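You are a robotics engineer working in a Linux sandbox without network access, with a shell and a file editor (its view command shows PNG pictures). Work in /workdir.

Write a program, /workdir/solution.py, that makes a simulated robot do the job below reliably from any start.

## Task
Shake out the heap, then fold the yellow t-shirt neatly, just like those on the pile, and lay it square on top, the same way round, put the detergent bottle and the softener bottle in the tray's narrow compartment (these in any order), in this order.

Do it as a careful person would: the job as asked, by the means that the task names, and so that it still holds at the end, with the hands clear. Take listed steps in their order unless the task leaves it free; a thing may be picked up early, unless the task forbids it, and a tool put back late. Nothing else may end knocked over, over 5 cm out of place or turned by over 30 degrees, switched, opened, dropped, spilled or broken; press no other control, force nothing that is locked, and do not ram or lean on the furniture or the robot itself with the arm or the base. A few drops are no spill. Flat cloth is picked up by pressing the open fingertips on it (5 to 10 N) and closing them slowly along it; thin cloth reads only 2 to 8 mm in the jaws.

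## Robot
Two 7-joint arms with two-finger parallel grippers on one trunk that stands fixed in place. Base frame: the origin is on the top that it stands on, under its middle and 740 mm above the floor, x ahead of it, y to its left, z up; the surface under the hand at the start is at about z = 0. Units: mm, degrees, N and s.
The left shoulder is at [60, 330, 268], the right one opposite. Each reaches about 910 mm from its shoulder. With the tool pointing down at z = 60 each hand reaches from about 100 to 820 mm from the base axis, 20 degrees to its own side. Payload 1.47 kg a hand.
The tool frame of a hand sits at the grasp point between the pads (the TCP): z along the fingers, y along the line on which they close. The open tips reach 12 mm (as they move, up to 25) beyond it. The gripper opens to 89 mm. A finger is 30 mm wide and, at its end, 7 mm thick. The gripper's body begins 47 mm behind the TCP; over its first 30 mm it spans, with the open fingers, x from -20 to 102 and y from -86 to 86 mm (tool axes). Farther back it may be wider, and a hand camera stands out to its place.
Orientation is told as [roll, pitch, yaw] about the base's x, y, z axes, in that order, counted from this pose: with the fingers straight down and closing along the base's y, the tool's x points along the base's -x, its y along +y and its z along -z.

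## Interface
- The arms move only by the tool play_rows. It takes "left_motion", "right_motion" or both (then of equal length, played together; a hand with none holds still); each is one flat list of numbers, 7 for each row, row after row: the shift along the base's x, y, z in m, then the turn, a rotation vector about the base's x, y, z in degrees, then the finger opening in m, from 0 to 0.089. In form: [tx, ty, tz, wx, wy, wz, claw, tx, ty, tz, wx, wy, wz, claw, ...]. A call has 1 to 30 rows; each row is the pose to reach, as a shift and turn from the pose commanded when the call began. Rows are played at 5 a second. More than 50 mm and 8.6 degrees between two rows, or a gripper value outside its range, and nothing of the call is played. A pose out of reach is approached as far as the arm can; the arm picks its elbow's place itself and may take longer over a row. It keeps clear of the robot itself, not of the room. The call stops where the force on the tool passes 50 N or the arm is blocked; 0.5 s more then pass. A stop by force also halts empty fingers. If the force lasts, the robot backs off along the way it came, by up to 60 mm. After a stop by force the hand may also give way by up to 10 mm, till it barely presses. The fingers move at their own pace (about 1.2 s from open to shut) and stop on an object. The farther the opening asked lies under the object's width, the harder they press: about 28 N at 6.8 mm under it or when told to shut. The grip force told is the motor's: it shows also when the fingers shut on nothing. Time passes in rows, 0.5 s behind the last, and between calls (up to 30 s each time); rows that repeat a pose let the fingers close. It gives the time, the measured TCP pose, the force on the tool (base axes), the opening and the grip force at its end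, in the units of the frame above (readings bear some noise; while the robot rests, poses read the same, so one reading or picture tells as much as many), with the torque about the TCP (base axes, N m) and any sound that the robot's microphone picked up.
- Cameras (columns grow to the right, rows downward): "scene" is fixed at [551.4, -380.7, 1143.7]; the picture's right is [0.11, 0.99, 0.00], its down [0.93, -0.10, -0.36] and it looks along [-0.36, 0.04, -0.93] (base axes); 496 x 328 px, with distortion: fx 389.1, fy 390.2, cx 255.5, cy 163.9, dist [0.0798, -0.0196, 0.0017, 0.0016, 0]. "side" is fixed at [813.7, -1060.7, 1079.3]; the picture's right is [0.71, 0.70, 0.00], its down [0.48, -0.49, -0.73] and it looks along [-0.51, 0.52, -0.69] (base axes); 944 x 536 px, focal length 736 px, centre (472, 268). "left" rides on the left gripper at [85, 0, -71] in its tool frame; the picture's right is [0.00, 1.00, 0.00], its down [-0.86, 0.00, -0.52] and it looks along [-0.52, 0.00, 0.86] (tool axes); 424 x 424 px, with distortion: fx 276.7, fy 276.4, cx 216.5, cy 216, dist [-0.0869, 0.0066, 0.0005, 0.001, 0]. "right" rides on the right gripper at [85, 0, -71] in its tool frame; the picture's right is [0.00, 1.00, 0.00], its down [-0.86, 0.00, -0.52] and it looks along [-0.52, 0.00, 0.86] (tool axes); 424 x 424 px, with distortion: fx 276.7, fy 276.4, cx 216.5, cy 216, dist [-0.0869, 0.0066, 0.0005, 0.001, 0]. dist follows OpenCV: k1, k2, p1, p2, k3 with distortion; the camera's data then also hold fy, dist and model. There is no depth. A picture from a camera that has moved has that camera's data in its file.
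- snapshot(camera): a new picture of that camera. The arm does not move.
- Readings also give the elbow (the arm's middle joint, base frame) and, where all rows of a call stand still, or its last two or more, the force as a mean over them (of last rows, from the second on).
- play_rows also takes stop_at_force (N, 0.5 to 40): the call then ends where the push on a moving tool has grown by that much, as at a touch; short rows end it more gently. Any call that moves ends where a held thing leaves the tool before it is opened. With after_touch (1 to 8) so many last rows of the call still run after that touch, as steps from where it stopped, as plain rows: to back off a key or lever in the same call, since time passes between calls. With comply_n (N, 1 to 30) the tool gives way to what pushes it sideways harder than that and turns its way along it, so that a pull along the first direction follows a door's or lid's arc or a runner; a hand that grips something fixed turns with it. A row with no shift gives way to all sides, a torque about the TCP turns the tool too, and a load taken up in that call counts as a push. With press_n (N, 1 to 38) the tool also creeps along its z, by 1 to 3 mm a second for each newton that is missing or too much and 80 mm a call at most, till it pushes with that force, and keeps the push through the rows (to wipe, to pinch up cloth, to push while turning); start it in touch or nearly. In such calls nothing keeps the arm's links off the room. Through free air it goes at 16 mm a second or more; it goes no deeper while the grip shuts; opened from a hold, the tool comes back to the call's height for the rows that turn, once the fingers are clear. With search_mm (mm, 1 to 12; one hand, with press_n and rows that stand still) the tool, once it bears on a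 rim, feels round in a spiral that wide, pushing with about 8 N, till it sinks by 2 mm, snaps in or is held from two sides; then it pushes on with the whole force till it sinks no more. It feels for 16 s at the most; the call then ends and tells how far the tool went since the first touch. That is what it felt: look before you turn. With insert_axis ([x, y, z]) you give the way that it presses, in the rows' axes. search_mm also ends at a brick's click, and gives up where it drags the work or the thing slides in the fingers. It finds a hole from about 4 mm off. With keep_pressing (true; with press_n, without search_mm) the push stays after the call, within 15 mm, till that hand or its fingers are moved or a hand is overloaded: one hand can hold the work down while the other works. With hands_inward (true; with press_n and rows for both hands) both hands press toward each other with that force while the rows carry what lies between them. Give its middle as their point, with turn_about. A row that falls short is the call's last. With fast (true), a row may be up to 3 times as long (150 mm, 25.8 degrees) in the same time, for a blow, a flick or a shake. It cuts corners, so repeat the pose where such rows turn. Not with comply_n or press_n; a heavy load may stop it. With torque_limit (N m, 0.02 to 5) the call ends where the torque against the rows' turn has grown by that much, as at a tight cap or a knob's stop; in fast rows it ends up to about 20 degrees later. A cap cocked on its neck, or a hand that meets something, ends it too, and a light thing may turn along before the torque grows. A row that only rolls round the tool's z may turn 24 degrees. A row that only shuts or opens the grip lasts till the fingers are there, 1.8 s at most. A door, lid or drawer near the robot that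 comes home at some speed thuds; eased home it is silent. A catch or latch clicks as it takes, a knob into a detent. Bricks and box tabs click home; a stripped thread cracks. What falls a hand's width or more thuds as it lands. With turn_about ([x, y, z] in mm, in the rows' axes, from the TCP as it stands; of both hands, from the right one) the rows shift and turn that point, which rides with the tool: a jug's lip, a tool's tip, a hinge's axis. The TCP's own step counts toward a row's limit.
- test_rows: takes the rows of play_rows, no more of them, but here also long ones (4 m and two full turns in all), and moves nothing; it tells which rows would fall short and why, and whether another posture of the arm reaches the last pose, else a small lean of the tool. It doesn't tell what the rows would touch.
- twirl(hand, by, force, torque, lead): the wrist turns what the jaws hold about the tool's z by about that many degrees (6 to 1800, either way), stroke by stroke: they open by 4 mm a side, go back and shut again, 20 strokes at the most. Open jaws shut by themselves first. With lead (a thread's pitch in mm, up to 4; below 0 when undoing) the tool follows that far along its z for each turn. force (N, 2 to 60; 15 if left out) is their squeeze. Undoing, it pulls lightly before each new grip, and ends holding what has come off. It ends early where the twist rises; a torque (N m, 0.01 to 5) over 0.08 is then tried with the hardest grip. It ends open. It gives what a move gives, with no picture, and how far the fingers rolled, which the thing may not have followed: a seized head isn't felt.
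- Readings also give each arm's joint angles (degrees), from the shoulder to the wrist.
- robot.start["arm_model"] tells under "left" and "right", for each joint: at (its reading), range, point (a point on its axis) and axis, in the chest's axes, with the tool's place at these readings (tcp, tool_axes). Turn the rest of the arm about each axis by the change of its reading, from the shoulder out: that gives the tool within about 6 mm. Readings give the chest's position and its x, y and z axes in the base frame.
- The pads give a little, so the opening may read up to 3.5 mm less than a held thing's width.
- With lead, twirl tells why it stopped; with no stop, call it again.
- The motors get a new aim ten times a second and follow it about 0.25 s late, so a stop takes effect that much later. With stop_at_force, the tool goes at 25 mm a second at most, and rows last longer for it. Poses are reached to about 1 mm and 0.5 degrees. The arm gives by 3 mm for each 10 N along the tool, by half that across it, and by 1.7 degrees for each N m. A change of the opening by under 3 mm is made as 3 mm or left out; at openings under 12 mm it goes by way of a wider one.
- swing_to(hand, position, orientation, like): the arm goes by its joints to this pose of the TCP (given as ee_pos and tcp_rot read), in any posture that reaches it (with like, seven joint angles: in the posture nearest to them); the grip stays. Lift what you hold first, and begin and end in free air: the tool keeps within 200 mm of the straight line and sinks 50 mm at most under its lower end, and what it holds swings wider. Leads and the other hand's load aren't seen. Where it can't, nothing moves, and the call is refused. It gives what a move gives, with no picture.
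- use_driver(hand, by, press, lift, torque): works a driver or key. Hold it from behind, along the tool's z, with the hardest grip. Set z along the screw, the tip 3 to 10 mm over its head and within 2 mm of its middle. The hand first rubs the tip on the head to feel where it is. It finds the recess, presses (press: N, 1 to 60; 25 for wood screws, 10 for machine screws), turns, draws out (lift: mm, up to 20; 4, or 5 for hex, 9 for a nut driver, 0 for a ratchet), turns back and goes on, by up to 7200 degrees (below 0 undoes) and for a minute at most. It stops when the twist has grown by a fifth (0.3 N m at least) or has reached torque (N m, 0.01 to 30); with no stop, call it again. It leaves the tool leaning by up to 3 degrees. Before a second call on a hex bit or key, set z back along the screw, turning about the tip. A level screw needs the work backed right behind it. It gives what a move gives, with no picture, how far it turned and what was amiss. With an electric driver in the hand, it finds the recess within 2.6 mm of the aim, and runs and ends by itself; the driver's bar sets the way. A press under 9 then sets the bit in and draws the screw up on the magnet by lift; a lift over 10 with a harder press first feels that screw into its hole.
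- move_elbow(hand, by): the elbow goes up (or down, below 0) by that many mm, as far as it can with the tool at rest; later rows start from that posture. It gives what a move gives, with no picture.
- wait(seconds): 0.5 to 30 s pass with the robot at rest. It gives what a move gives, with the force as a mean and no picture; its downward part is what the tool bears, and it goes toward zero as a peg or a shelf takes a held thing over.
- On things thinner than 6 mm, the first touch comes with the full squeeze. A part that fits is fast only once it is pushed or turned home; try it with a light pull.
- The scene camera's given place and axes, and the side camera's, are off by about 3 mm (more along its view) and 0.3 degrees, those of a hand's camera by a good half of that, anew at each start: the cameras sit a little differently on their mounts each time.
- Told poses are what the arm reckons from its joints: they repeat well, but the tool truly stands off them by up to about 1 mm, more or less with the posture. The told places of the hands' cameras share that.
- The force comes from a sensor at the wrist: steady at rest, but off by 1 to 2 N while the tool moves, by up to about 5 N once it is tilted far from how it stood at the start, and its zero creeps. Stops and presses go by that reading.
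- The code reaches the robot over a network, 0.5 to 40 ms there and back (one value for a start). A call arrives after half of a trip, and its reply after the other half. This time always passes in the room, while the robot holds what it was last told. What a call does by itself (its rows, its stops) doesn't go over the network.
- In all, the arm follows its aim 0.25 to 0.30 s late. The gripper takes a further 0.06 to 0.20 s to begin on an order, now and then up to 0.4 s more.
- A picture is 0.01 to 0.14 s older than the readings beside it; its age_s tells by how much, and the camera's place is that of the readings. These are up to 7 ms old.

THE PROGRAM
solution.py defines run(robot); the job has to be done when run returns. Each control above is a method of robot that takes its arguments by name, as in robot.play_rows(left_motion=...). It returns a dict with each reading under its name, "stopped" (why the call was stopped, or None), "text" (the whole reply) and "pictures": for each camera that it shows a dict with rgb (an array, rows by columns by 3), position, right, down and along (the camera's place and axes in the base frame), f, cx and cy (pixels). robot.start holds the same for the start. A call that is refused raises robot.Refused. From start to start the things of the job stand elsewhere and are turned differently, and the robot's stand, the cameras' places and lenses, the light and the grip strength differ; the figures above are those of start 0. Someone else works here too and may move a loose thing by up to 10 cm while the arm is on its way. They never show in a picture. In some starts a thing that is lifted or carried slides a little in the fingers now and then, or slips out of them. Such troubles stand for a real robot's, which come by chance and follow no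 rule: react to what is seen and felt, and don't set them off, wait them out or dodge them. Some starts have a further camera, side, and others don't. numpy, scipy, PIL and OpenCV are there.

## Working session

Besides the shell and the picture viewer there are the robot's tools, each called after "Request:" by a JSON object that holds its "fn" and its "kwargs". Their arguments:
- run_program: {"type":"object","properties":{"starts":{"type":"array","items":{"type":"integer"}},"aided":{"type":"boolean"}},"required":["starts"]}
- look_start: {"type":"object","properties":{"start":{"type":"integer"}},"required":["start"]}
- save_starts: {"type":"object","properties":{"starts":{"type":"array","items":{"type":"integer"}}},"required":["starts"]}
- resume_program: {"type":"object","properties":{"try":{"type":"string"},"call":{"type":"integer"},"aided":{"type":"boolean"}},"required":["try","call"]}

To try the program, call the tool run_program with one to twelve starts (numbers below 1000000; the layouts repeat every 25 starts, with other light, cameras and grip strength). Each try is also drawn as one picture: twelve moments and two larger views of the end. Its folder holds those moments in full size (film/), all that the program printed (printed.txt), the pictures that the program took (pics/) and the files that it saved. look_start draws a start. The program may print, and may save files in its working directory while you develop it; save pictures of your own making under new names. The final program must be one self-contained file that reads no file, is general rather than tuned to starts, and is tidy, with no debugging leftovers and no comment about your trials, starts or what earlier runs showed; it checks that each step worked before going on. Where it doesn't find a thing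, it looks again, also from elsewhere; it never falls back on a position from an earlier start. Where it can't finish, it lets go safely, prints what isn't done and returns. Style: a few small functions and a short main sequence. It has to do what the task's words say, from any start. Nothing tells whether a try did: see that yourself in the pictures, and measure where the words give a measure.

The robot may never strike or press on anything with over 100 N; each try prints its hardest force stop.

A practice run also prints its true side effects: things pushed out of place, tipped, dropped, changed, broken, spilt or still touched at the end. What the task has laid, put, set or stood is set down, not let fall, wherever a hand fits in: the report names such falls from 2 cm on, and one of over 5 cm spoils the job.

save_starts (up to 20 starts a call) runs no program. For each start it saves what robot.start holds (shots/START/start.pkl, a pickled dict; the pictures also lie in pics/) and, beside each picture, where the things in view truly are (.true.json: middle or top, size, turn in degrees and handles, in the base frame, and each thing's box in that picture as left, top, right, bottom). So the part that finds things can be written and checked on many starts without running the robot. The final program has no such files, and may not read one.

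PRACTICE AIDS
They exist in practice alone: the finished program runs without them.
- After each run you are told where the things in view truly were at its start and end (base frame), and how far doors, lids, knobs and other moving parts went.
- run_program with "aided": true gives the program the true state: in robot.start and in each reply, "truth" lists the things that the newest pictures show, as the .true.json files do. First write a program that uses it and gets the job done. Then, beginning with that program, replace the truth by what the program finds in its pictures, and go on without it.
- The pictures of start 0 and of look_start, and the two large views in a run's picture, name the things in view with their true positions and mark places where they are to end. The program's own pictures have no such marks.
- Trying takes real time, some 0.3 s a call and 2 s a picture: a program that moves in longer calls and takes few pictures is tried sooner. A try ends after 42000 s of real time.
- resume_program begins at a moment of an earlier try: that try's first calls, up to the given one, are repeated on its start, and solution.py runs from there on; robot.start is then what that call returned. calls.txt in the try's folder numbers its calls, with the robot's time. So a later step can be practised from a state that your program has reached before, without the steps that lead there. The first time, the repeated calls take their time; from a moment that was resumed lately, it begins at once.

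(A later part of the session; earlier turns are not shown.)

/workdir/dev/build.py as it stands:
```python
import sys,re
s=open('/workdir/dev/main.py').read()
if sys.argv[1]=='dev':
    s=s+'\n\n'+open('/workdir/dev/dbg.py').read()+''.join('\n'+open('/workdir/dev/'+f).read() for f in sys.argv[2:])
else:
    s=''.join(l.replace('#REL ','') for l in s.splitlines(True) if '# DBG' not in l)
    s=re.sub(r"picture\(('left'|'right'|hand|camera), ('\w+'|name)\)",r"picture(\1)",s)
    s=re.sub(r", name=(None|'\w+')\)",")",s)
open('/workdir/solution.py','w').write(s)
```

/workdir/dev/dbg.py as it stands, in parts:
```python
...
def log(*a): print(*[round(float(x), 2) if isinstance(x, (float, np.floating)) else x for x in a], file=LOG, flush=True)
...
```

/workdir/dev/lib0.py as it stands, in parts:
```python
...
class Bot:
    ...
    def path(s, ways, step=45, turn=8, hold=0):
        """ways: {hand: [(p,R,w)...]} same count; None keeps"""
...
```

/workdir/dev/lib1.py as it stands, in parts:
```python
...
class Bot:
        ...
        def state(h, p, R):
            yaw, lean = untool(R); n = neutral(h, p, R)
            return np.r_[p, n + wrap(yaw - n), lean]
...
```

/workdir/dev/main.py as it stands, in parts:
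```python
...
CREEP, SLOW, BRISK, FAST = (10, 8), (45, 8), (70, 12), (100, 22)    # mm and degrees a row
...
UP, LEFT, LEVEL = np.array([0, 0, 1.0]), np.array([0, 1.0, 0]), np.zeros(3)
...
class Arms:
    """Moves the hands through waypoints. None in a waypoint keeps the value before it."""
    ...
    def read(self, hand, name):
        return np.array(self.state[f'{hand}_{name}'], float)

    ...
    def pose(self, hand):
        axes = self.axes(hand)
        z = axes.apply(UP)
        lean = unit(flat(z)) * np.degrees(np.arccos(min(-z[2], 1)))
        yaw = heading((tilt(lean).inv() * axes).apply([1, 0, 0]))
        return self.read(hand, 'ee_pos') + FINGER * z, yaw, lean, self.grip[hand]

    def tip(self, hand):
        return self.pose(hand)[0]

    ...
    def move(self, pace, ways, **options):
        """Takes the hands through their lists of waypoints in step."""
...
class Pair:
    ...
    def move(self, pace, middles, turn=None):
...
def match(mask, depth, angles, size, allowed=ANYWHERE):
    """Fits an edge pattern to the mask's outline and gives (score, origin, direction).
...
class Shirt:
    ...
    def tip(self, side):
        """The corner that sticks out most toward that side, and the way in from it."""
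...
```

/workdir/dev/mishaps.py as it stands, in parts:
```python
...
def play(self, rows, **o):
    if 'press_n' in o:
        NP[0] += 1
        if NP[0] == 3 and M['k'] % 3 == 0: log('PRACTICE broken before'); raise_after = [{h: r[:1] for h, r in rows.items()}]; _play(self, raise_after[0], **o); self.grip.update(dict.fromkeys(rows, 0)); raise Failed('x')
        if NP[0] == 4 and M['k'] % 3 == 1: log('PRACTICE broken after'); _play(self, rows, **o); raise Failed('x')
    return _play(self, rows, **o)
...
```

```bash
cd /workdir/runs; ls 032_start413 032_start420 2>&1 | head; grep -vE "^(TRUTH|TEXT|standing|lying|span|short 0 0|short [0-9] [0-9] )" 032_start412/log.txt | cut -c1-150 | awk '/FAILED practice/{f=1} f' | grep -vE "^   l" | sed -n 1,150p
```

```text
032_start413:
A.pkl
B.pkl
C.pkl
drag.pkl
find.pkl
find2.pkl
hang_side.pkl
heap.pkl
hem_side.pkl
FAILED practice: check
TIME failed 143.3 6189 call 70
   r [ 483. -279.  463.] 0 [4. 0.] F [-0.1  0.  -0.2] w 88.5 q [  2  -6   4  81   0 101   6]
PIC find3 call 72
PIC find4 call 74
TIME pinched 161.1 6629 call 79
   r [486.  94.  54.] 0 [0. 0.] F [-0.6  0.1  6.9] w 5.2 q [ 25  37  25  94 -18  53  56]
PIC drag2 call 84
TIME pinched 185.2 7337 call 87
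   r [ 361. -540.   65.] 20 [0. 0.] F [-0.3  0.2 -0.4] w 2.8 q [-12  -6 -23 149  -4  37 -52]
PIC A2 call 95
hem 0.52 [ 362. -410.    0.] 156.0
TIME pinched 209.2 8130 call 98
   r [ 283. -523.    4.] -5 [ 0. -0.] F [-1.1 -0.4  7.3] w 4.5 q [-20  -7 -22 165  -8  22 -31]
PIC A3 call 108
hem 0.59 [ 450. -300.    0.] 170.0
TIME pinched 236.9 8846 call 111
   r [ 494. -461.    3.] 72 [-0.  0.] F [-1.5  0.3  6.9] w 3.5 q [-11  18  -6 132   3  30 -91]
PIC A4 call 123
hem 0.65 [ 428. -290.    0.] 172.0
FAILED the hem does not show
TIME failed 255.5 9458 call 123
   r [ 482. -280.  463.] 0 [4. 0.] F [-0.1 -0.3 -0.2] w 88.9 q [-15  -7  20  82   2 101   5]
PIC find5 call 125
PIC find6 call 127
PIC heap2 call 129
TIME pinched 271.3 9734 call 132
   r [200. -20.   3.] 26 [ 0. -0.] F [ 1.  -0.7  4.5] w 2.8 q [-28 -15  99 154  32  27  16]
PIC drag3 call 137
TIME pinched 293.9 10372 call 140
   r [ 360. -540.   66.] 20 [-0. -0.] F [-0.1  0.2 -0.4] w 2.8 q [-23  -6 -12 149  -2  37 -53]
STOP 141 stopped in row 4 (left hand): the held thing left the tool; the commanded pose is now the measured one
TIME stop 295.0 10403 call 141
   r [ 396. -502.  232.] 17 [ 0. -0.] F [-0.3 -0.2 -1.1] w 2.8 q [-22 -19  -4 131  -1  68 -42]
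FAILED stopped in row 4 (left hand): the held thing left the tool; the commanded pose is now the measured one
TIME failed 295.0 10403 call 141
   r [ 396. -502.  232.] 17 [ 0. -0.] F [-0.3 -0.2 -1.1] w 2.8 q [-22 -19  -4 131  -1  68 -42]
PIC find7 call 146
PIC find8 call 148
PIC heap3 call 150
TIME pinched 314.4 10808 call 153
   r [ 333. -206.    4.] 17 [ 0. -0.] F [-0.7 -1.8  7.2] w 2.4 q [ -9  -7  36 164  10  22   0]
PIC drag4 call 158
TIME pinched 335.6 11343 call 161
   r [ 361. -540.   65.] 20 [-0. -0.] F [-0.1  0.  -0.6] w 2.4 q [-24  -6 -11 149  -2  37 -53]
TIME wound 348.9 11545 call 168
   r [ 482. -281.  463.] 0 [4. 0.] F [-0.1  0.  -0.5] w 88.9 q [-18  -7  22  82   3 101   4]
TIME unwound 350.9 11551 call 169
   r [ 482. -281.  463.] 0 [4. 0.] F [-0.1  0.1 -0.5] w 88.9 q [-18  -7  22  82   3 101   4]
PIC A5 call 170
hem 0.46 [ 336. -418.    0.] 150.0
TIME pinched 359.2 11720 call 173
   r [ 392. -292.    3.] -83 [-0. -0.] F [-1.2  0.2  6.1] w 2.8 q [-34   1  40 157  -2  23  90]
PIC A6 call 183
hem 0.47 [ 436. -226.    0.] -160.0
TIME pinched 385.8 12488 call 186
   r [ 451. -373.    3.] 66 [ 1. -0.] F [-1.5  0.   7.8] w 4.5 q [-11   9   5 146  -2  25 -71]
PIC A7 call 197
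hem 0.46 [ 302. -248.    0.] -150.0
FAILED the hem does not show
TIME failed 401.8 12916 call 197
   r [ 482. -280.  463.] 0 [ 4. -0.] F [-0.2  0.  -0.5] w 88.5 q [-19  -7  23  82   2 101   4]
PIC find9 call 199
PIC find10 call 201
PIC heap4 call 203
STOP 204 stopped in row 3 (right hand): the arm was blocked (upper arm on something outside); the commanded pose is now the measured one
TIME stop 409.1 12938 call 204
   r [205. -89. 102.] 16 [-3. -2.] F [-0.2 -0.1 -0.4] w 30.4 q [  4 -41  54 156  38  62  11]
FAILED stopped in row 3 (right hand): the arm was blocked (upper arm on something outside); the commanded pose is now the measured one
TIME failed 409.1 12938 call 204
   r [205. -89. 102.] 16 [-3. -2.] F [-0.2 -0.1 -0.4] w 30.4 q [  4 -41  54 156  38  62  11]
PIC find11 call 208
PIC find12 call 210
PIC heap5 call 212
STOP 213 stopped in row 3 (right hand): the arm was blocked (upper arm on something outside); the commanded pose is now the measured one
TIME stop 421.2 12971 call 213
   r [206. -89. 100.] 14 [-4. -2.] F [-0.1  0.1 -0.4] w 30.1 q [  2 -42  55 156  40  63  10]
FAILED stopped in row 3 (right hand): the arm was blocked (upper arm on something outside); the commanded pose is now the measured one
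TIME failed 421.2 12971 call 213
   r [206. -89. 100.] 14 [-4. -2.] F [-0.1  0.1 -0.4] w 30.1 q [  2 -42  55 156  40  63  10]
PIC find13 call 217
PIC find14 call 219
PIC heap6 call 221
STOP 222 stopped in row 3 (right hand): the arm was blocked (upper arm on something outside); the commanded pose is now the measured one
TIME stop 433.1 13004 call 222
   r [212. -91. 113.] 19 [-5. -3.] F [-0.1  0.  -0.2] w 30.1 q [  1 -42  53 154  37  66   6]
FAILED stopped in row 3 (right hand): the arm was blocked (upper arm on something outside); the commanded pose is now the measured one
TIME failed 433.1 13004 call 222
   r [212. -91. 113.] 19 [-5. -3.] F [-0.1  0.  -0.2] w 30.1 q [  1 -42  53 154  37  66   6]
PIC bottles call 226
PIC bottles2 call 227
PIC bottles3 call 229
PIC near call 231
TIME gripped 452.6 13062 call 233
   r [ 545. -661.   67.] -7 [-0.  0.] F [-0.1  0.3  0.3] w 46.5 q [-37  31   3  98  -2  52 -26]
MOVED detergent bottle [ 547. -660.   64.] [ 283. -113.   99.] 0 -148.0
PIC tray3 call 236
tray 0.98 [314.  135.3   0. ] -1.0
STOP 239 stopped in row 5 (right hand): the force on the tool changed by as much as was asked; the commanded pose now lies on the row's line, as far a
TIME stop 465.7 13118 call 239
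   r [314. 163.  70.] 89 [ 0. -0.] F [-0.1  0.  -2.2] w 46.5 q [-69 -40 123 104  40  58 -52]
TIME down 465.7 13118 call 239
   r [314. 163.  70.] 89 [ 0. -0.] F [-0.1  0.  -2.2] w 46.5 q [-69 -40 123 104  40  58 -52]
MOVED detergent bottle [ 283. -113.   99.] [314. 166.  68.] 0 -148.0
PIC near2 call 242
PIC bottles4 call 244
PIC bottles5 call 245
TIME wound 474.1 13146 call 246
   r [ 482. -281.  464.] 0 [4. 0.] F [ 0.   0.2 -0.2] w 88.9 q [-39  -9  39  81   6 101   2]
TIME unwound 476.5 13152 call 247
   r [ 482. -281.  464.] 0 [4. 0.] F [0.3 0.2 0. ] w 88.9 q [  5  -7   2  82   0 101   7]
PIC bottles6 call 248
PIC near3 call 250
TIME gripped 488.3 13188 call 252
   r [ 437. -649.   68.] -90 [0. 0.] F [0.6 0.3 0.2] w 46.5 q [-21  16 -20 122   8  43  44]
MOVED softener bottle [ 439. -646.   64.] [ 284. -118.   98.] 0 -75.0
PIC tray4 call 256
tray 0.88 [316.  135.3   0. ] -1.0
STOP 259 stopped in row 5 (right hand): the force on the tool changed by as much as was asked; the commanded pose now lies on the row's line, as far a
TIME stop 504.0 13253 call 259
   r [315.  74.  72.] 89 [-0. -0.] F [ 0.   0.3 -2.3] w 46.5 q [  7  20  52 124 -22  46 -15]
TIME down 504.0 13253 call 259
   r [315.  74.  72.] 89 [-0. -0.] F [ 0.   0.3 -2.3] w 46.5 q [  7  20  52 124 -22  46 -15]
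MOVED softener bottle [ 284. -118.   98.] [314.  71.  68.] 0 -77.0
PIC near4 call 262
TIME wound 509.5 13270 call 263
   r [ 482. -278.  463.] 0 [ 4. -0.] F [-0.2  0.3 -0.2] w 88.9 q [-28  -7  31  81   4 101   4]
TIME unwound 511.7 13276 call 264
   r [ 482. -278.  463.] 0 [ 4. -0.] F [-0.1  0.1 -0.2] w 88.9 q [  4  -6   3  81   0 101   7]
PIC final call 266
TIME final 511.7 13278 call 266
   r [ 482. -278.  463.] 0 [ 4. -0.] F [-0.1  0.1 -0.2] w 88.9 q [  4  -6   3  81   0 101   7]
```

```bash
cd /workdir/runs; cat 032_start*/log.txt | grep "^short" | awk '{m=($2>$3)?$2:$3; if (m>5) print}' | sort | uniq -c | head -20; cat ../dev/mont.py ../dev/top.py ../dev/spans.py; for s in 032_start4*; do [ -f $s/log.txt ] && echo $s $(grep -E "^(hem|FAILED|halve)" $s/log.txt | awk '{ if ($1=="hem") printf "%s ", $2; else if ($1=="halve") printf "H "; else printf "| " }'); done
```

```text
      1 short 6 0 [ 430. -270.  395.]
     10 short 6 1 [ 430. -270.  395.]
      1 short 6 2 [ 260. -255.  490.]
      3 short 6 2 [ 430. -270.  395.]
      1 short 6 3 [ 250. -240.  290.]
      2 short 6 3 [ 260. -255.  490.]
      1 short 6 3 [ 302.6 -282.   150. ]
      1 short 6 3 [ 321.4 -325.9  150. ]
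      1 short 6 3 [ 349.9 -382.2  150. ]
      1 short 6 3 [ 350.5 -320.6  150. ]
      1 short 6 3 [ 360.7 -236.3  150. ]
      1 short 6 4 [ 250. -240.  290.]
      1 short 6 4 [ 314.3 -359.3  150. ]
      1 short 6 4 [ 344.4 -335.   150. ]
      1 short 6 4 [402.3   4.3 390. ]
      1 short 6 4 [408.4   5.5 390. ]
      4 short 6 5 [ 260. -255.  490.]
      1 short 6 5 [ 335.7 -247.8  150. ]
      1 short 6 5 [403.5   4.8 390. ]
      1 short 6 5 [406.3   7.9 390. ]
import sys,cv2,numpy as np,pickle
def load(f):
    if f.endswith('.pkl'):
        p=pickle.load(open(f,'rb')); p=p[0] if isinstance(p,tuple) else p
        return p['rgb'][:,:,::-1].copy()
    return cv2.imread(f)
def mont(files,cols,size,out='/workdir/dev/v.png',label=True):
    ims=[]
    for f in files:
        crop=None
        if isinstance(f,str):
            name=f
            if '@' in f: f,c=f.split('@'); crop=list(map(int,c.split(',')))
            try: im=load(f)
            except Exception: im=None
            if im is None: im=np.zeros((10,10,3),np.uint8)
        else: im=f; name=''
        if crop: im=im[crop[1]:crop[3],crop[0]:crop[2]]
        s=size/max(im.shape[:2]); im=cv2.resize(im,None,fx=s,fy=s,interpolation=cv2.INTER_CUBIC if s>1 else cv2.INTER_AREA)
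        if label: cv2.putText(im,name.replace('runs/','').replace('pics/','').split('@')[0][-30:],(3,12),0,0.4,(255,255,255),1)
        ims.append(im)
    rows=[]
    for i in range(0,len(ims),cols):
        r=ims[i:i+cols]; H=max(a.shape[0] for a in r)
        r=np.hstack([np.pad(a,((0,H-a.shape[0]),(0,0),(0,0))) for a in r]); rows.append(r)
    W=max(r.shape[1] for r in rows)
    cv2.imwrite(out,np.vstack([np.pad(r,((0,0),(0,W-r.shape[1]),(0,0))) for r in rows]))
if __name__=='__main__': mont(sys.argv[3:],int(sys.argv[1]),int(sys.argv[2]))
import sys
from cam import *
from mont import mont
def top(f,box=(80,620,-580,60),res=1.3,z=0,marks=True):
    try: p,tr=L(f)
    except Exception: return np.zeros((int((box[1]-box[0])/res),int((box[3]-box[2])/res),3),np.uint8)
    im=ortho(p,*box,z=z,res=res)[:,:,::-1].copy()
    im=np.clip(255*(im/np.percentile(im,99.5))**0.8,0,255).astype(np.uint8)
    for t in (tr or []) if marks else []:
        if t['name']=='yellow t-shirt':
            for i,q in enumerate(t['own_corners']+[t['neck']]):
                q=onplane(p,[np.nan_to_num(project(p,q))],z)[0]
                u=(int((q[1]-box[2])/res),int((q[0]-box[0])/res)); cv2.circle(im,u,2,(255,0,0),-1); cv2.putText(im,str(i+1),u,0,0.45,(0,0,255),1)
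    cv2.putText(im,f.split('/')[-2][4:]+' '+f.split('/')[-1][:-4],(3,14),0,0.5,(255,255,255),1)
    return im
if __name__=='__main__':
    run,names,starts,cols,size=sys.argv[1:6]
    box=tuple(map(float,sys.argv[6].split(','))) if len(sys.argv)>6 else (80,620,-580,60)
    res=max(box[1]-box[0],box[3]-box[2])/int(size)
    mont([top(f'/workdir/runs/{run}_start{s}/{n}.pkl',box,res) for s in starts.split(',') for n in names.split(',')],int(cols),int(size))
import sys,re,numpy as np,ast
run=sys.argv[1]
for s in sys.argv[2].split(','):
    print('==',s)
    L=open(f'/workdir/runs/{run}_start{s}/log.txt').read().split('\n')
    span=None; out=[]
    for i,l in enumerate(L):
        if l.startswith('span'): span=l.split()[1:]
        if l.startswith('TRUTH A'):
            c=np.array(ast.literal_eval(l[8:l.index('{')].strip()))
            j=i
            while j<len(L) and not L[j].startswith('hem'): j+=1
            print('  ',L[i+1].split()[1],'span',span,'hem',L[j].split()[1],' '.join(f'{n}({p[0]},{p[1]})' for n,p in zip(['h1','h2','c3','c4','nk'],c)),l[l.index("'lies"):][:20]); span=None
        if l.startswith('FAILED') and 'held thing' not in l: print('  ',l[:60])
032_start412 0.96 H | 0.52 0.59 0.65 | | 0.46 0.47 0.46 | | | |
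032_start413 0.97 H
032_start414 0.97 H | 0.52 0.57 0.78 | 0.64 0.86 | 0.63 0.82 H
032_start415 0.97 H | 0.46 0.53 0.63 | 0.56 0.54 0.62 | 0.6 0.93 H |
032_start416 | 0.59 0.59 0.44 | 0.39 0.73 0.46 | 0.63 0.96 | 0.64 0.48 0.61 | 0.61 0.51 0.52 | 0.6 0.51 0.46 |
032_start417 0.95 H | 0.42 0.57 0.52 | 0.44 0.48 0.58 | 0.58 0.57 0.39 | 0.49 0.63 0.72 | 0.63 0.83 H
032_start418 | 0.97 H
032_start419 | | 0.6 0.97 | 0.65 0.59 0.68 | 0.65 0.98 | 0.61 0.87 H | |
032_start420 0.96
032_start421 0.96 H | 0.43 0.59 0.78 | 0.64 0.93 | 0.97 H
032_start422 0.94
032_start423 0.95 H | | | | | | | | | |
```

```bash
cd /workdir/runs; for s in 413 420 422; do echo == $s; grep -vE "^(TRUTH|standing|lying)" 032_start$s/log.txt | cut -c1-170 | tail -8; ls 032_start$s | tr '\n' ' '; tail -3 032_start$s/calls.txt; cat 032_start$s/printed.txt; done; echo; for s in 414 418 423; do grep -E "^TIME" 032_start$s/log.txt | sed -n '1,8p;$p' | awk '{printf "%s/%s ", $(NF-3),$(NF-2)}'; echo; done; for s in 352 356; do grep -E "^TIME" 028_start$s/log.txt | sed -n '1,8p;$p' | awk '{printf "%s/%s ", $(NF-3),$(NF-2)}'; echo; done; nproc; free -g; uptime; ls -la --time-style=full-iso 032_start4*/log.txt
```

```text
== 413
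   r [ 482. -281.  462.] 0 [4. 0.] F [ 0.4 -0.5 -0.3] w 88.8 q [-30  -8  32  82   4 101   3]
TIME unwound 100.9 3923 call 48
   l [415. 155. 364.] 0 [14.  1.] F [ 0.4 -0.3  0.1] w 88.8 q [ 16 -27  12 120  -2  74  27]
   r [ 482. -281.  463.] 0 [4. 0.] F [ 0.  -0.3  0. ] w 88.8 q [  6  -7   1  82   0 100   7]
PIC C call 49
stack 0.96 [ 274.6 -236.7    0. ] -0.0 227.41 -1.33 320.0
PIC tray call 50
tray 0.99 [290. 148.   0.] 0.0
A.pkl B.pkl C.pkl drag.pkl find.pkl find2.pkl hang_side.pkl heap.pkl hem_side.pkl log.txt pics printed.txt solution.py tray.pkl MODE 13 ('stack', 2, 'right')
== 420
TIME wound 45.1 1803 call 24
   l [414. 154. 363.] 0 [14.  1.] F [ 0.  -0.1 -0.3] w 88.7 q [ 26 -26   4 119  -6  75  31]
   r [ 481. -281.  463.] 0 [4. 0.] F [ 0.3 -0.6  0.3] w 88.7 q [-28  -8  30  81   4 101   4]
TIME unwound 46.5 1808 call 25
   l [414. 154. 363.] 0 [14.  1.] F [-0.1 -0.1 -0.5] w 88.7 q [ 26 -26   4 119  -6  75  31]
   r [ 481. -281.  463.] 0 [4. 0.] F [-0.1 -0.3  0.2] w 88.7 q [  2  -7   4  82   0 101   6]
PIC A call 26
hem 0.96 [ 472. -276.    0.] 178.0
A.pkl drag.pkl find.pkl find2.pkl heap.pkl log.txt pics printed.txt solution.py MODE 20 ('stack', 3, 'left')
== 422
span 448.42 0.7
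short 1 1 [ 430. -270.  395.]
span 463.42 1.25
short 1 1 [ 430. -270.  395.]
span 478.42 1.7
short 1 2 [ 215. -280.   22.]
PIC A call 28
hem 0.94 [ 484. -264.    0.] 180.0
A.pkl drag.pkl find.pkl find2.pkl heap.pkl log.txt pics printed.txt solution.py MODE 22 ('stack', 3, 'both')

18.1/568 41.4/1812 61.9/2742 67.7/2991 72.0/3183 86.4/3411 98.7/3724 100.2/3729 606.1/15707 
2.5/8 4.0/12 19.2/556 28.1/945 45.6/1372 60.2/2216 70.7/2908 93.5/3561 288.0/8062 
18.8/755 39.7/1794 65.3/3002 72.7/3320 77.0/3468 82.8/3540 84.2/3544 95.2/3880 343.9/6280 
18.0/312 37.7/790 61.7/1380 68.9/1670 73.1/1822 90.1/2199 110.9/2810 118.2/3072 635.7/11969 
17.0/315 27.2/488 41.6/619 57.7/1071 67.4/1510 91.2/2182 115.8/2848 122.3/3263 354.2/6402 
2
               total        used        free      shared  buff/cache   available
Mem:               3           0           3           0           0           3
Swap:              0           0           0
 14:37:11 up  6:36,  0 users,  load average: 0.16, 0.10, 0.02
-rw-r--r-- 1 agent agent 23288 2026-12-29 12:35:42.857645171 +0000 032_start412/log.txt
-rw-r--r-- 1 agent agent  3812 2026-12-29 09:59:50.075640710 +0000 032_start413/log.txt
-rw-r--r-- 1 agent agent 27380 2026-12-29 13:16:13.924979267 +0000 032_start414/log.txt
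-rw-r--r-- 1 agent agent 28636 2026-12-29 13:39:56.283047634 +0000 032_start415/log.txt
-rw-r--r-- 1 agent agent 27111 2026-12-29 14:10:21.659562437 +0000 032_start416/log.txt
-rw-r--r-- 1 agent agent 32330 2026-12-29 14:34:00.763752242 +0000 032_start417/log.txt
-rw-r--r-- 1 agent agent 15800 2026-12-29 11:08:47.851454887 +0000 032_start418/log.txt
-rw-r--r-- 1 agent agent 32932 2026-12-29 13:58:52.785130593 +0000 032_start419/log.txt
-rw-r--r-- 1 agent agent  1812 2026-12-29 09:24:37.399735588 +0000 032_start420/log.txt
-rw-r--r-- 1 agent agent 26805 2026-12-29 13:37:56.487055248 +0000 032_start421/log.txt
-rw-r--r-- 1 agent agent  1895 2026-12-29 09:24:59.275734606 +0000 032_start422/log.txt
-rw-r--r-- 1 agent agent 23764 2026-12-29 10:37:55.271756277 +0000 032_start423/log.txttail: cannot open '032_start413/calls.txt' for reading: No such file or directory
tail: cannot open '032_start420/calls.txt' for reading: No such file or directory
tail: cannot open '032_start422/calls.txt' for reading: No such file or directory
```

```bash
cd /workdir/runs; grep -vE "^(TRUTH|TEXT|standing|lying|span|short)" 032_start423/log.txt | cut -c1-150 | awk '/FAILED practice/{f=1} f' | head -24; cd ../dev; python3 spans.py 032 416,417,415
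```

```text
FAILED practice: hand opened
TIME failed 125.1 5167 call 57
   l [317.   4. 385.] 1 [3. 1.] F [ 0.2 -0.1  0.1] w 0.0 q [ 45 -12   8 100  -1  90  53]
   r [487.   7. 387.] 1 [-4. -0.] F [ 0.  -0.1  0. ] w 0.0 q [ 24  24  20  56  -6 105  41]
PIC find3 call 61
PIC find4 call 63
PIC heap2 call 65
FAILED the shirt is not to be seen
TIME failed 134.2 5196 call 65
   l [415. 155. 364.] 0 [14.  1.] F [0.3 0.1 0.2] w 88.7 q [ 38 -26  -5 119 -11  76  35]
   r [ 439. -616.  270.] -60 [  5. -10.] F [-0.1 -0.1  0.3] w 88.4 q [-20 -10 -14 119  -8  61  30]
PIC find5 call 67
PIC find6 call 69
PIC heap3 call 71
FAILED the shirt is not to be seen
TIME failed 140.9 5218 call 71
   l [415. 155. 364.] 0 [14.  1.] F [0.2 0.2 0. ] w 88.7 q [ 38 -26  -5 119 -11  76  35]
   r [ 436. -616.  269.] -60 [  5. -10.] F [ 0.  -0.1  0.2] w 88.4 q [-20 -10 -14 119  -8  61  30]
PIC find7 call 73
PIC find8 call 75
PIC heap4 call 77
FAILED the shirt is not to be seen
TIME failed 145.4 5233 call 77
   l [415. 155. 365.] 0 [14.  1.] F [0.  0.4 0.3] w 88.7 q [ 38 -26  -5 119 -11  76  35]
== 416
   FAILED practice: hand opened
   A span ['473.1', '2.55'] hem 0.59 h1(451,-364) h2(210,-501) c3(344,-277) c4(381,-58) nk(228,-62) 'lies_open': 0.59}
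   A2 span ['405.92', '1.7'] hem 0.59 h1(227,-486) h2(454,-448) c3(469,-112) c4(356,-165) nk(227,-62) 'lies_open': 0.68}
   A3 span ['471.87', '1.75'] hem 0.44 h1(395,-371) h2(211,-503) c3(396,-240) c4(263,-209) nk(233,-48) 'lies_open': 0.47}
   FAILED the hem does not show
   A4 span ['448.2', '1.85'] hem 0.39 h1(435,-201) h2(230,-62) c3(219,-226) c4(350,-464) nk(239,-464) 'lies_open': 0.62}
   A5 span ['397.23', '2.3'] hem 0.73 h1(238,-72) h2(473,-162) c3(367,-372) c4(333,-369) nk(204,-432) 'lies_open': 0.57}
   A6 span ['461.48', '1.9'] hem 0.46 h1(338,-146) h2(217,-43) c3(379,-320) c4(224,-314) nk(183,-468) 'lies_open': 0.43}
   FAILED the hem does not show
   A7 span ['489.54', '2.05'] hem 0.63 h1(339,-321) h2(217,-531) c3(502,-365) c4(214,-27) nk(380,-135) 'lies_open': 0.64}
   A8 span ['452.91', '1.75'] hem 0.96 h1(493,-126) h2(501,-436) c3(232,-505) c4(176,-47) nk(286,-257) 'lies_open': 0.71}
   FAILED the front of the shirt does not show
   A9 span ['454.17', '2.25'] hem 0.64 h1(398,-187) h2(228,-52) c3(401,-191) c4(216,-450) nk(319,-435) 'lies_open': 0.52}
   A10 span ['369.44', '2.4'] hem 0.48 h1(177,-90) h2(453,-97) c3(537,-370) c4(183,-421) nk(322,-498) 'lies_open': 0.84}
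   A11 span ['472.64', '1.8'] hem 0.61 h1(221,-43) h2(391,-236) c3(217,-509) c4(494,-182) nk(402,-411) 'lies_open': 0.62}
   FAILED the hem does not show
   A12 span ['451.18', '1.65'] hem 0.61 h1(242,-508) h2(438,-368) c3(292,-59) c4(255,-205) nk(240,-72) 'lies_open': 0.55}
   A13 span ['401.9', '2.55'] hem 0.51 h1(408,-442) h2(207,-486) c3(332,-190) c4(406,-113) nk(159,-102) 'lies_open': 0.57}
   A14 span ['459.8', '2.05'] hem 0.52 h1(201,-506) h2(340,-400) c3(284,-205) c4(436,-254) nk(256,-73) 'lies_open': 0.48}
   FAILED the hem does not show
   A15 span ['406.4', '1.55'] hem 0.6 h1(278,-60) h2(231,-86) c3(351,-389) c4(266,-181) nk(204,-431) 'lies_open': 0.47}
   A16 span ['409.34', '2.35'] hem 0.51 h1(287,-62) h2(348,-116) c3(360,-398) c4(347,-337) nk(201,-465) 'lies_open': 0.51}
   A17 span ['408.21', '2.05'] hem 0.46 h1(378,-106) h2(229,-74) c3(320,-363) c4(456,-384) nk(221,-486) 'lies_open': 0.59}
   FAILED the hem does not show
== 417
   A span ['516.02', '2.05'] hem 0.95 h1(475,-433) h2(485,-141) c3(213,-51) c4(209,-521) nk(289,-281) 'lies_open': 0.69}
   FAILED practice: hand opened
   A2 span ['461.66', '1.8'] hem 0.42 h1(238,-49) h2(322,-101) c3(373,-383) c4(424,-326) nk(231,-496) 'lies_open': 0.52}
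   A3 span ['406.84', '1.9'] hem 0.57 h1(275,-107) h2(398,-87) c3(402,-214) c4(180,-443) nk(440,-413) 'lies_open': 0.66}
   A4 span ['360.33', '1.85'] hem 0.52 h1(228,-176) h2(290,-271) c3(274,-437) c4(497,-204) nk(417,-414) 'lies_open': 0.57}
   FAILED the hem does not show
   A5 span ['480.35', '1.8'] hem 0.44 h1(286,-485) h2(410,-402) c3(409,-129) c4(354,-210) nk(191,-49) 'lies_open': 0.61}
   A6 span ['421.82', '2.0'] hem 0.48 h1(394,-446) h2(246,-493) c3(313,-268) c4(426,-124) nk(207,-72) 'lies_open': 0.58}
   A7 span ['460.6', '2.0'] hem 0.58 h1(218,-497) h2(380,-414) c3(315,-202) c4(366,-221) nk(223,-56) 'lies_open': 0.45}
   FAILED the hem does not show
   A8 span ['481.92', '2.25'] hem 0.58 h1(301,-78) h2(334,-117) c3(382,-379) c4(266,-302) nk(221,-512) 'lies_open': 0.56}
   A9 span ['401.85', '2.05'] hem 0.57 h1(345,-78) h2(330,-97) c3(415,-402) c4(375,-402) nk(205,-483) 'lies_open': 0.61}
   A10 span ['477.6', '2.4'] hem 0.39 h1(318,-110) h2(321,-131) c3(315,-350) c4(403,-357) nk(221,-500) 'lies_open': 0.48}
   FAILED the hem does not show
   A11 span ['462.48', '2.75'] hem 0.49 h1(199,-369) h2(179,-365) c3(289,-203) c4(363,-185) nk(219,-55) 'lies_open': 0.32}
   A12 span ['430.39', '1.75'] hem 0.63 h1(263,-425) h2(281,-444) c3(545,-366) c4(192,-75) nk(437,-136) 'lies_open': 0.7}
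   A13 span ['490.25', '2.5'] hem 0.72 h1(449,-152) h2(443,-418) c3(224,-520) c4(222,-35) nk(295,-279) 'lies_open': 0.67}
   FAILED the hem does not show
   A14 span ['471.02', '1.85'] hem 0.63 h1(349,-223) h2(224,-26) c3(506,-142) c4(212,-501) nk(425,-381) 'lies_open': 0.71}
   A15 span ['487.42', '1.7'] hem 0.83 h1(509,-410) h2(455,-118) c3(227,-36) c4(226,-524) nk(301,-278) 'lies_open': 0.7}
== 415
   A span ['490.14', '2.3'] hem 0.97 h1(477,-422) h2(488,-119) c3(222,-32) c4(209,-491) nk(294,-258) 'lies_open': 0.7}
   FAILED practice: hand opened
   A2 span ['357.24', '2.6'] hem 0.46 h1(209,-95) h2(259,-237) c3(307,-420) c4(469,-272) nk(445,-406) 'lies_open': 0.51}
   A3 span ['342.79', '2.25'] hem 0.53 h1(190,-95) h2(471,-100) c3(433,-335) c4(267,-431) nk(360,-491) 'lies_open': 0.76}
   A4 span ['438.57', '2.2'] hem 0.63 h1(206,-50) h2(384,-301) c3(279,-484) c4(477,-207) nk(397,-447) 'lies_open': 0.62}
   FAILED the hem does not show
   A5 span ['486.56', '2.45'] hem 0.56 h1(221,-526) h2(458,-384) c3(410,-80) c4(357,-283) nk(241,-98) 'lies_open': 0.63}
   A6 span ['414.26', '1.9'] hem 0.54 h1(416,-440) h2(228,-485) c3(360,-193) c4(463,-131) nk(239,-71) 'lies_open': 0.66}
   A7 span ['489.59', '1.65'] hem 0.62 h1(383,-345) h2(184,-527) c3(463,-424) c4(212,-34) nk(395,-174) 'lies_open': 0.59}
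   FAILED the hem does not show
   A8 span ['484.18', '1.7'] hem 0.6 h1(266,-191) h2(211,-29) c3(507,-163) c4(170,-510) nk(401,-397) 'lies_open': 0.7}
   A9 span ['462.12', '2.0'] hem 0.93 h1(490,-430) h2(498,-127) c3(223,-54) c4(202,-525) nk(285,-299) 'lies_open': 0.71}
```

```bash
cd /workdir/runs; sed -n 1,64p 032_start414/calls.txt | awk '{printf "%s:%.1f%s ", $1, $2-p, substr($4,1,1); p=$2}'; echo; for s in 032_start4* 028_start35[0-5] ; do python3 - $s <<'E'
import sys,os,re
d=sys.argv[1]; L=open(d+'/log.txt').read().split('\n')
t0=os.path.getmtime(d+'/find.pkl') if os.path.exists(d+'/find.pkl') else 0
T=[(m.group(1),float(m.group(2)),int(m.group(3)),int(m.group(4))) for l in L if (m:=re.match(r'TIME (.*?) ([\d.]+) (\d+) call (\d+)',l))]
P={m.group(1):int(m.group(2)) for l in L if (m:=re.match(r'PIC (\w+) call (\d+)',l))}
out=[]
for n in ('heap','drag','A','B','tray'):
    if n in P and os.path.exists(f'{d}/{n}.pkl'):
        nxt=[t for t in T if t[3]>P[n] and t[0]=='pinched']
        tp=os.path.getmtime(f'{d}/{n}.pkl')-t0
        out.append(f'{n}@{tp:.0f}->'+(f'{nxt[0][2]-tp:.0f}' if nxt else 'X'))
print(d,*out)
E
done; grep -h -i -B1 -A1 "broke" 0*/log.txt 0*/printed.txt | cut -c1-250 | head -30
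```

```text
1:3.2p 2:0.0s 3:2.3p 4:0.1s 5:2.2p 6:0.1s 7:2.4p 8:1.0p 9:6.8p 10:5.1p 11:2.2p 12:4.7p 13:1.5p 14:0.1s 15:1.6p 16:1.1p 17:7.0p 18:1.9p 19:0.7p 20:1.6p 21:0.8p 22:3.1p 23:1.4p 24:1.3p 25:2.5p 26:0.0s 27:3.2p 28:1.1p 29:2.9p 30:2.4p 31:2.2p 32:1.2p 33:0.0s 34:4.3p 35:2.2p 36:2.1p 37:2.4p 38:0.0s 39:2.5p 40:1.8p 41:3.4p 42:1.9p 43:1.2p 44:0.0s 45:3.6p 46:1.4p 47:1.7p 48:2.5p 49:1.5s 50:0.0s 51:0.3s 52:2.2p 53:0.9p 54:4.0p 55:2.9p 56:1.4p 57:1.5w 58:1.4p 59:3.2p 60:2.2p 61:2.9p 62:2.4p 63:2.3s 64:0.1s 
032_start412 heap@16->538 drag@1216->601 A@2515->90 B@3558->407 tray@4456->674
032_start413 heap@16->506 drag@1158->288 A@2013->711 B@3252->291 tray@3918->X
032_start414 heap@15->553 drag@1203->609 A@2514->228 B@3239->172 tray@3722->345
032_start415 heap@15->540 drag@1134->585 A@2437->88 B@3528->408 tray@4470->477
032_start416 heap@20->622 drag@1181->608 A@4465->503 B@11627->268 tray@18806->X
032_start417 heap@18->571 drag@1263->590 A@2510->733 B@3677->537 tray@4600->700
032_start418 heap@16->540 drag@1945->271 A@3279->282 B@4201->389 tray@5110->487
032_start419 heap@17->635 drag@1275->344 A@6237->266 B@7505->289 tray@16117->188
032_start420 heap@15->277 drag@981->352 A@1798->X
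032_start421 heap@15->577 drag@1243->578 A@2513->119 B@3593->741 tray@4722->467
032_start422 heap@18->232 drag@1002->342 A@1890->X
032_start423 heap@20->735 drag@1412->382 A@2509->493 B@3536->344 tray@4445->380
028_start350 heap@11->266 drag@583->284 A@1196->75 B@2213->320 tray@2855->223
028_start351 heap@10->291 drag@600->296 A@1200->332 B@1990->304 tray@2646->395
028_start352 heap@12->300 drag@634->156 A@1089->291 B@1905->294 tray@2542->268
028_start353 heap@9->257 drag@557->318 A@1130->60 B@1892->449 tray@2687->413
028_start354 heap@11->299 drag@608->310 A@3746->231 B@4332->428 tray@5018->162
028_start355 heap@9->275 drag@543->309 A@1117->344 B@1854->284 tray@2444->256
hem 0.96 [ 482. -266.    0.] 180.0
FAILED the controller broke the call off; the robot may have moved
TIME failed 52.1 1967 call 28
--
tray 0.99 [199.  205.5   0. ] -13.0
FAILED the controller broke the call off; the robot may have moved
TIME failed 251.5 5868 call 117
--
tray 0.99 [209.9 164.    0. ] -3.0
FAILED the controller broke the call off; the robot may have moved
TIME failed 118.9 2910 call 51
--
hem 0.97 [ 472. -270.    0.] 176.0
PRACTICE broken before
TIME pinched 59.4 1271 call 30
--
halve 0.98 [ 212. -246.    0.] 0.0 [ 437. -252.    0.] 312.0 [146.5 -12.4   0. ]
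PRACTICE broken after
TIME pinched 91.8 2294 call 41
--
hem 0.95 [ 482. -280.    0.] 180.0
PRACTICE broken before
TIME pinched 52.2 1190 call 28
--
   r [ 386. -421.    9.] -8 [ 0. -0.] F [-0.3 -1.3  6.1] w 0.0 q [-44   0  28 156   0  24  -8]
PRACTICE broken after
TIME pinched 72.9 1968 call 39
--
PIC drag call 29
PRACTICE broken before
```

```bash
cd /workdir/runs; for f in $(grep -l "broke the call" 0*/log.txt); do d=$(dirname $f); echo == $d; grep -B14 -A3 "broke the call" $f | grep -E "^(TIME|PIC|FAILED)" | cut -c1-100; ls -l --time-style=+%T $d/*.pkl | awk '{printf "%s %s; ", $6, $7}' | sed "s#$d/##g" | cut -c1-700; echo; done; for s in 032_start41[24579] 032_start421 026_start30[0-5]; do echo $s $(awk '{d=$2-p; p=$2; if (d>3.3 && NR<62) printf "%s:%.1f ", $1, d}' $s/calls.txt); done
```

```text
== 025_start131
PIC drag call 14
TIME pinched 34.1 736 call 17
PIC A call 26
FAILED the controller broke the call off; the robot may have moved
TIME failed 52.1 1967 call 28
18:09:40 A.pkl; 18:48:50 A2.pkl; 19:00:04 A3.pkl; 19:11:13 B.pkl; 19:11:18 bottles.pkl; 19:11:19 bottles2.pkl; 19:11:23 bottles3.pkl; 19:12:57 bottles4.pkl; 19:12:58 bottles5.pkl; 19:13:03 bottles6.pkl; 17:57:20 drag.pkl; 18:35:41 drag2.pkl; 19:14:50 final.pkl; 17:48:02 find.pkl; 17:48:08 find2.pkl; 18:23:03 find3.pkl; 18:23:08 find4.pkl; 17:48:13 heap.pkl; 18:23:14 heap2.pkl; 19:08:02 hem_side.pkl; 19:11:30 near.pkl; 19:12:49 near2.pkl; 19:13:13 near3.pkl; 19:14:44 near4.pkl; 19:12:15 tray.pkl; 19:14:11 tray2.pkl; 

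== 027_start331
PIC B2 call 103
TIME pinched 220.7 4936 call 106
PIC hang_side call 109
PIC C call 114
PIC tray call 115
FAILED the controller broke the call off; the robot may have moved
TIME failed 251.5 5868 call 117
22:07:13 A.pkl; 22:17:30 A2.pkl; 22:44:33 A3.pkl; 23:39:10 A4.pkl; 23:52:49 A5.pkl; 22:29:07 B.pkl; 22:56:16 B2.pkl; 00:02:05 B3.pkl; 23:07:08 C.pkl; 00:10:39 C2.pkl; 00:29:32 bottles.pkl; 00:29:32 bottles2.pkl; 00:29:36 bottles3.pkl; 00:31:18 bottles4.pkl; 00:31:19 bottles5.pkl; 00:31:23 bottles6.pkl; 21:56:11 drag.pkl; 22:36:52 drag2.pkl; 23:27:59 drag3.pkl; 00:18:32 end.pkl; 00:29:25 end2.pkl; 00:18:33 end_side.pkl; 00:29:26 end_side2.pkl; 00:33:04 final.pkl; 21:40:41 find.pkl; 21:40:46 find2.pkl; 21:47:19 find3.pkl; 21:47:22 find4.pkl; 22:29:11 find5.pkl; 22:29:15 find6.pkl; 23:20:57 find7.pkl; 23:21:02 find8.pkl; 23:04:36 hang_side.pkl; 00:07:16 hang_side2.pkl; 21:40:49 heap.pkl; 21:47:

== 027_start334
PIC B call 37
TIME pinched 87.3 1957 call 40
PIC hang_side call 43
PIC C call 48
PIC tray call 49
FAILED the controller broke the call off; the robot may have moved
TIME failed 118.9 2910 call 51
21:56:50 A.pkl; 22:46:24 A2.pkl; 22:59:29 A3.pkl; 00:00:52 A4.pkl; 00:08:57 A5.pkl; 00:16:25 A6.pkl; 00:27:25 A7.pkl; 00:33:27 A8.pkl; 22:08:34 B.pkl; 23:11:15 B2.pkl; 00:41:18 B3.pkl; 22:18:07 C.pkl; 23:22:26 C2.pkl; 00:41:22 bottles.pkl; 00:41:23 bottles2.pkl; 00:41:26 bottles3.pkl; 00:42:28 bottles4.pkl; 00:42:29 bottles5.pkl; 00:42:34 bottles6.pkl; 21:49:49 drag.pkl; 22:38:16 drag2.pkl; 23:54:25 drag3.pkl; 00:23:05 drag4.pkl; 23:40:22 end.pkl; 23:40:23 end_side.pkl; 00:43:41 final.pkl; 21:41:06 find.pkl; 21:41:10 find2.pkl; 22:31:32 find3.pkl; 22:31:37 find4.pkl; 23:40:30 find5.pkl; 23:40:36 find6.pkl; 00:16:29 find7.pkl; 00:16:32 find8.pkl; 22:15:08 hang_side.pkl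; 23:19:55 hang_side2.pk

032_start412 9:6.5 10:5.4 12:3.9 17:6.7 33:7.4 38:4.3 46:6.7 50:3.6 58:7.9 59:3.4
032_start414 9:6.8 10:5.1 12:4.7 17:7.0 34:4.3 41:3.4 45:3.6 54:4.0
032_start415 10:6.5 11:4.5 13:4.8 18:6.8 23:3.6 33:7.3 38:4.4 45:7.0 49:3.6 57:4.3
032_start417 10:6.6 11:5.0 13:4.9 18:6.8 24:3.6 31:12.1 36:4.3 43:8.2 55:9.6
032_start419 9:7.0 10:4.6 12:4.8 35:6.8 36:3.5 38:5.2 41:3.5 52:6.5 53:3.8 55:5.1 60:7.2
032_start421 10:6.7 11:5.0 13:4.9 18:7.0 23:3.5 33:7.1 38:4.2 45:11.2 49:3.8 57:4.6
026_start300 9:6.7 10:5.6 12:4.1 17:7.0 21:3.6 28:6.8 32:4.2 39:6.9 42:3.6 50:3.9
026_start301 9:7.4 10:5.0 12:4.2 17:6.6 22:3.6 29:6.9 33:4.2 40:7.0 43:3.7 51:8.7
026_start302 9:6.7 10:5.3 12:4.7 17:7.6 22:3.5 29:11.4 33:4.1 40:6.7 43:3.5 51:6.2 55:3.5
026_start303 10:5.2 12:5.0 17:6.8 28:11.4 32:4.2 39:6.9 42:3.8 50:3.8 54:3.6 55:3.4
026_start304 9:7.0 10:5.1 12:4.0 28:6.9 32:4.1 39:7.0 51:8.2 52:3.4 55:3.4 56:3.4
026_start305 9:7.2 10:5.0 12:4.0 17:7.0 28:11.4 32:4.2 39:11.4 42:3.6 50:3.8 51:3.4 55:3.4
```

```bash
cd /workdir/dev; cat > ex1.py <<'E'
def timed(arms, tag, rows, **o):
    t, r = arms.state['time'], time.time()
    arms.play(rows, **o)
    print(tag, 'sim %.1f real %.0f' % (arms.state['time'] - t, time.time() - r), *[(arms.tip(h).round(1).tolist(), arms.read(h, 'ft_force').tolist(), float(arms.read(h, 'grip_width'))) for h in rows])
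def exp(arms):
    h = 'right'; arms.grip[h] = 30; p0 = arms.pose(h)
    R = lambda *w: {h: [(*arms.pose(h)[:3], x) for x in w]}
    def reset(d):
        arms.move(SLOW, {h: [(None, None, None, 30), (arms.tip(h) + 20 * UP, None, None, None), (p0[0] + d + 20 * UP, *p0[1:]), (p0[0] + d, *p0[1:])]})
    timed(arms, 'A press', R(30), press_n=7)
    timed(arms, 'A 22,14', R(22, 14), press_n=7)
    timed(arms, 'A 0', R(0), press_n=7)
    reset(LEVEL)
    timed(arms, 'B 30,22,14', R(30, 22, 14), press_n=7)
    timed(arms, 'B 0 plain', R(0))
    reset(LEVEL)
    timed(arms, 'C all', R(30, 22, 14, 0), press_n=7)
    reset(LEVEL)
    timed(arms, 'D all+hold', R(30, 22, 14, 0, 0, 0), press_n=7)
    reset(LEVEL)
    timed(arms, 'E to 2', R(30, 22, 14, 2), press_n=7)
def _run(robot): exp(Arms(robot))
E
python3 build.py dev ex1.py
```

```text
(no output)
```

Request:
{"fn": "resume_program", "kwargs": {"try": "032_start414", "call": 8, "aided": true}}

```text
start 414: the program ran to its end; ended at 51 s after 12 calls; force stops 0; side effects: offer tee is still touched; picture: runs/033_start414/film.png
truly, at the start (base frame, mm): yellow t-shirt middle [50.0, -668.0, 32.0], its own corners (two of the hem, then the upper outer ends) [[129.0, -660.0, 1.0], [57.0, -671.0, 1.0], [-3.0, -570.0, 1.0], [108.0, -742.0, 1.0]], the middle of its top edge [-34.0, -647.0, 5.0], 21% lying open; detergent bottle middle [514.0, -625.0, 64.0], turned 119.0 degrees; tray's narrow compartment top [292.0, 181.0, 4.0], turned 81.0 degrees; softener bottle middle [374.0, -626.0, 64.0], turned 81.0 degrees; folded yellow t-shirt middle [461.0, 156.0, 35.0], turned 81.0 degrees; folded yellow t-shirt middle [455.0, 163.0, 14.0], turned 80.0 degrees; brown offer tray middle [419.0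, 161.0, 8.0], turned 81.0 degrees
truly, at the end (base frame, mm): yellow t-shirt middle [54.0, -671.0, 30.0], its own corners (two of the hem, then the upper outer ends) [[130.0, -661.0, 1.0], [58.0, -671.0, 2.0], [-3.0, -571.0, 1.0], [112.0, -755.0, 1.0]], the middle of its top edge [-35.0, -649.0, 6.0], 22% lying open; detergent bottle middle [514.0, -625.0, 64.0], turned 119.0 degrees; tray's narrow compartment top [292.0, 181.0, 4.0], turned 81.0 degrees; softener bottle middle [374.0, -626.0, 64.0], turned 81.0 degrees; folded yellow t-shirt middle [461.0, 156.0, 35.0], turned 81.0 degrees; folded yellow t-shirt middle [455.0, 163.0, 14.0], turned 80.0 degrees; brown offer tray middle [419.0, 161.0, 8.0], turned 81.0 degrees
truly, parts that move: door lever turns from 0 (shut) to 40 (open) degrees: -0 at the start, -0 to -0 on the way, -0 at the end
A press sim 0.7 real 9 ([119.5, -757.4, 2.2], [0.0, 0.8, 5.0], 30.0)
A 22,14 sim 1.4 real 18 ([118.9, -757.4, 2.6], [-0.4, 1.6, 6.7], 13.2)
A 0 sim 5.6 real 77 ([119.6, -758.5, 2.0], [0.0, 1.8, 8.4], 2.8)
B 30,22,14 sim 2.3 real 32 ([118.8, -756.5, 2.4], [-0.6, 1.7, 7.5], 12.8)
B 0 plain sim 5.6 real 69 ([119.2, -756.8, 2.2], [0.1, 0.6, 4.9], 3.2)
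C all sim 6.7 real 91 ([119.1, -757.1, 2.1], [-0.1, 1.7, 7.1], 3.6)
D all+hold sim 2.8 real 43 ([119.6, -757.9, 2.6], [0.2, 1.5, 7.1], 2.8)
E to 2 sim 3.2 real 48 ([119.8, -757.4, 3.3], [-0.3, 1.0, 6.6], 3.6)
```

```bash
cd /workdir/dev; python3 - <<'E'
s=open('ex1.py').read()
i=s.index("    timed(arms, 'A press'"); j=s.index("def _run")
s=s[:i]+'''    for k in range(4):
        timed(arms, 'D hold2', R(30, 22, 14, 0, 0, 0), press_n=7); reset(LEVEL)
        timed(arms, 'F hold1', R(30, 22, 14, 0, 0), press_n=7); reset(LEVEL)
        timed(arms, 'G hold5', R(30, 22, 14, 0, 0, 0, 0, 0, 0), press_n=7); reset(LEVEL)
'''+s[j:]
open('ex1.py','w').write(s)
E
python3 build.py dev ex1.py
```

```text
(no output)
```

Request:
{"fn": "resume_program", "kwargs": {"try": "032_start414", "call": 8, "aided": true}}

```text
start 414: the program ran to its end; ended at 117 s after 24 calls; force stops 0; side effects: offer tee is still touched; picture: runs/034_start414/film.png
truly, at the start (base frame, mm): yellow t-shirt middle [50.0, -668.0, 32.0], its own corners (two of the hem, then the upper outer ends) [[129.0, -660.0, 1.0], [57.0, -671.0, 1.0], [-3.0, -570.0, 1.0], [108.0, -742.0, 1.0]], the middle of its top edge [-34.0, -647.0, 5.0], 21% lying open; detergent bottle middle [514.0, -625.0, 64.0], turned 119.0 degrees; tray's narrow compartment top [292.0, 181.0, 4.0], turned 81.0 degrees; softener bottle middle [374.0, -626.0, 64.0], turned 81.0 degrees; folded yellow t-shirt middle [461.0, 156.0, 35.0], turned 81.0 degrees; folded yellow t-shirt middle [455.0, 163.0, 14.0], turned 80.0 degrees; brown offer tray middle [419.0, 161.0, 8.0], turned 81.0 degrees
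truly, at the end (base frame, mm): yellow t-shirt middle [58.0, -681.0, 27.0], its own corners (two of the hem, then the upper outer ends) [[131.0, -660.0, 2.0], [62.0, -674.0, 1.0], [-4.0, -577.0, 1.0], [122.0, -762.0, 1.0]], the middle of its top edge [-33.0, -667.0, 6.0], 22% lying open; detergent bottle middle [514.0, -625.0, 64.0], turned 119.0 degrees; tray's narrow compartment top [292.0, 181.0, 4.0], turned 81.0 degrees; softener bottle middle [374.0, -626.0, 64.0], turned 81.0 degrees; folded yellow t-shirt middle [461.0, 156.0, 35.0], turned 81.0 degrees; folded yellow t-shirt middle [455.0, 163.0, 14.0], turned 80.0 degrees; brown offer tray middle [419.0, 161.0, 8.0], turned 81.0 degrees
D hold2 sim 7.1 real 132 ([119.6, -758.3, 2.0], [-1.2, 1.4, 8.5], 3.6)
F hold1 sim 7.0 real 113 ([119.7, -757.6, 2.4], [-1.4, 0.7, 6.7], 2.8)
G hold5 sim 7.8 real 169 ([118.6, -756.6, 3.1], [-0.1, 1.5, 7.2], 3.6)
D hold2 sim 7.2 real 137 ([119.5, -757.9, 3.3], [-0.3, 1.6, 7.0], 3.6)
F hold1 sim 2.8 real 60 ([120.0, -757.7, 4.5], [-0.7, 1.5, 6.6], 2.8)
G hold5 sim 7.8 real 331 ([118.7, -757.0, 4.9], [-0.7, 1.3, 6.6], 4.0)
D hold2 sim 7.0 real 141 ([119.8, -758.1, 4.8], [-1.0, 1.5, 8.4], 3.2)
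F hold1 sim 3.0 real 47 ([118.8, -757.0, 5.0], [0.1, 1.0, 6.6], 3.2)
G hold5 sim 7.8 real 162 ([119.5, -757.5, 5.3], [-0.2, 1.3, 6.5], 4.8)
D hold2 sim 7.4 real 155 ([119.9, -757.4, 5.3], [-0.9, 0.7, 6.9], 4.8)
F hold1 sim 2.6 real 57 ([118.9, -757.7, 5.0], [0.0, 1.5, 6.9], 4.8)
G hold5 sim 3.6 real 83 ([119.5, -757.9, 4.8], [-0.9, 1.1, 6.9], 4.8)
```

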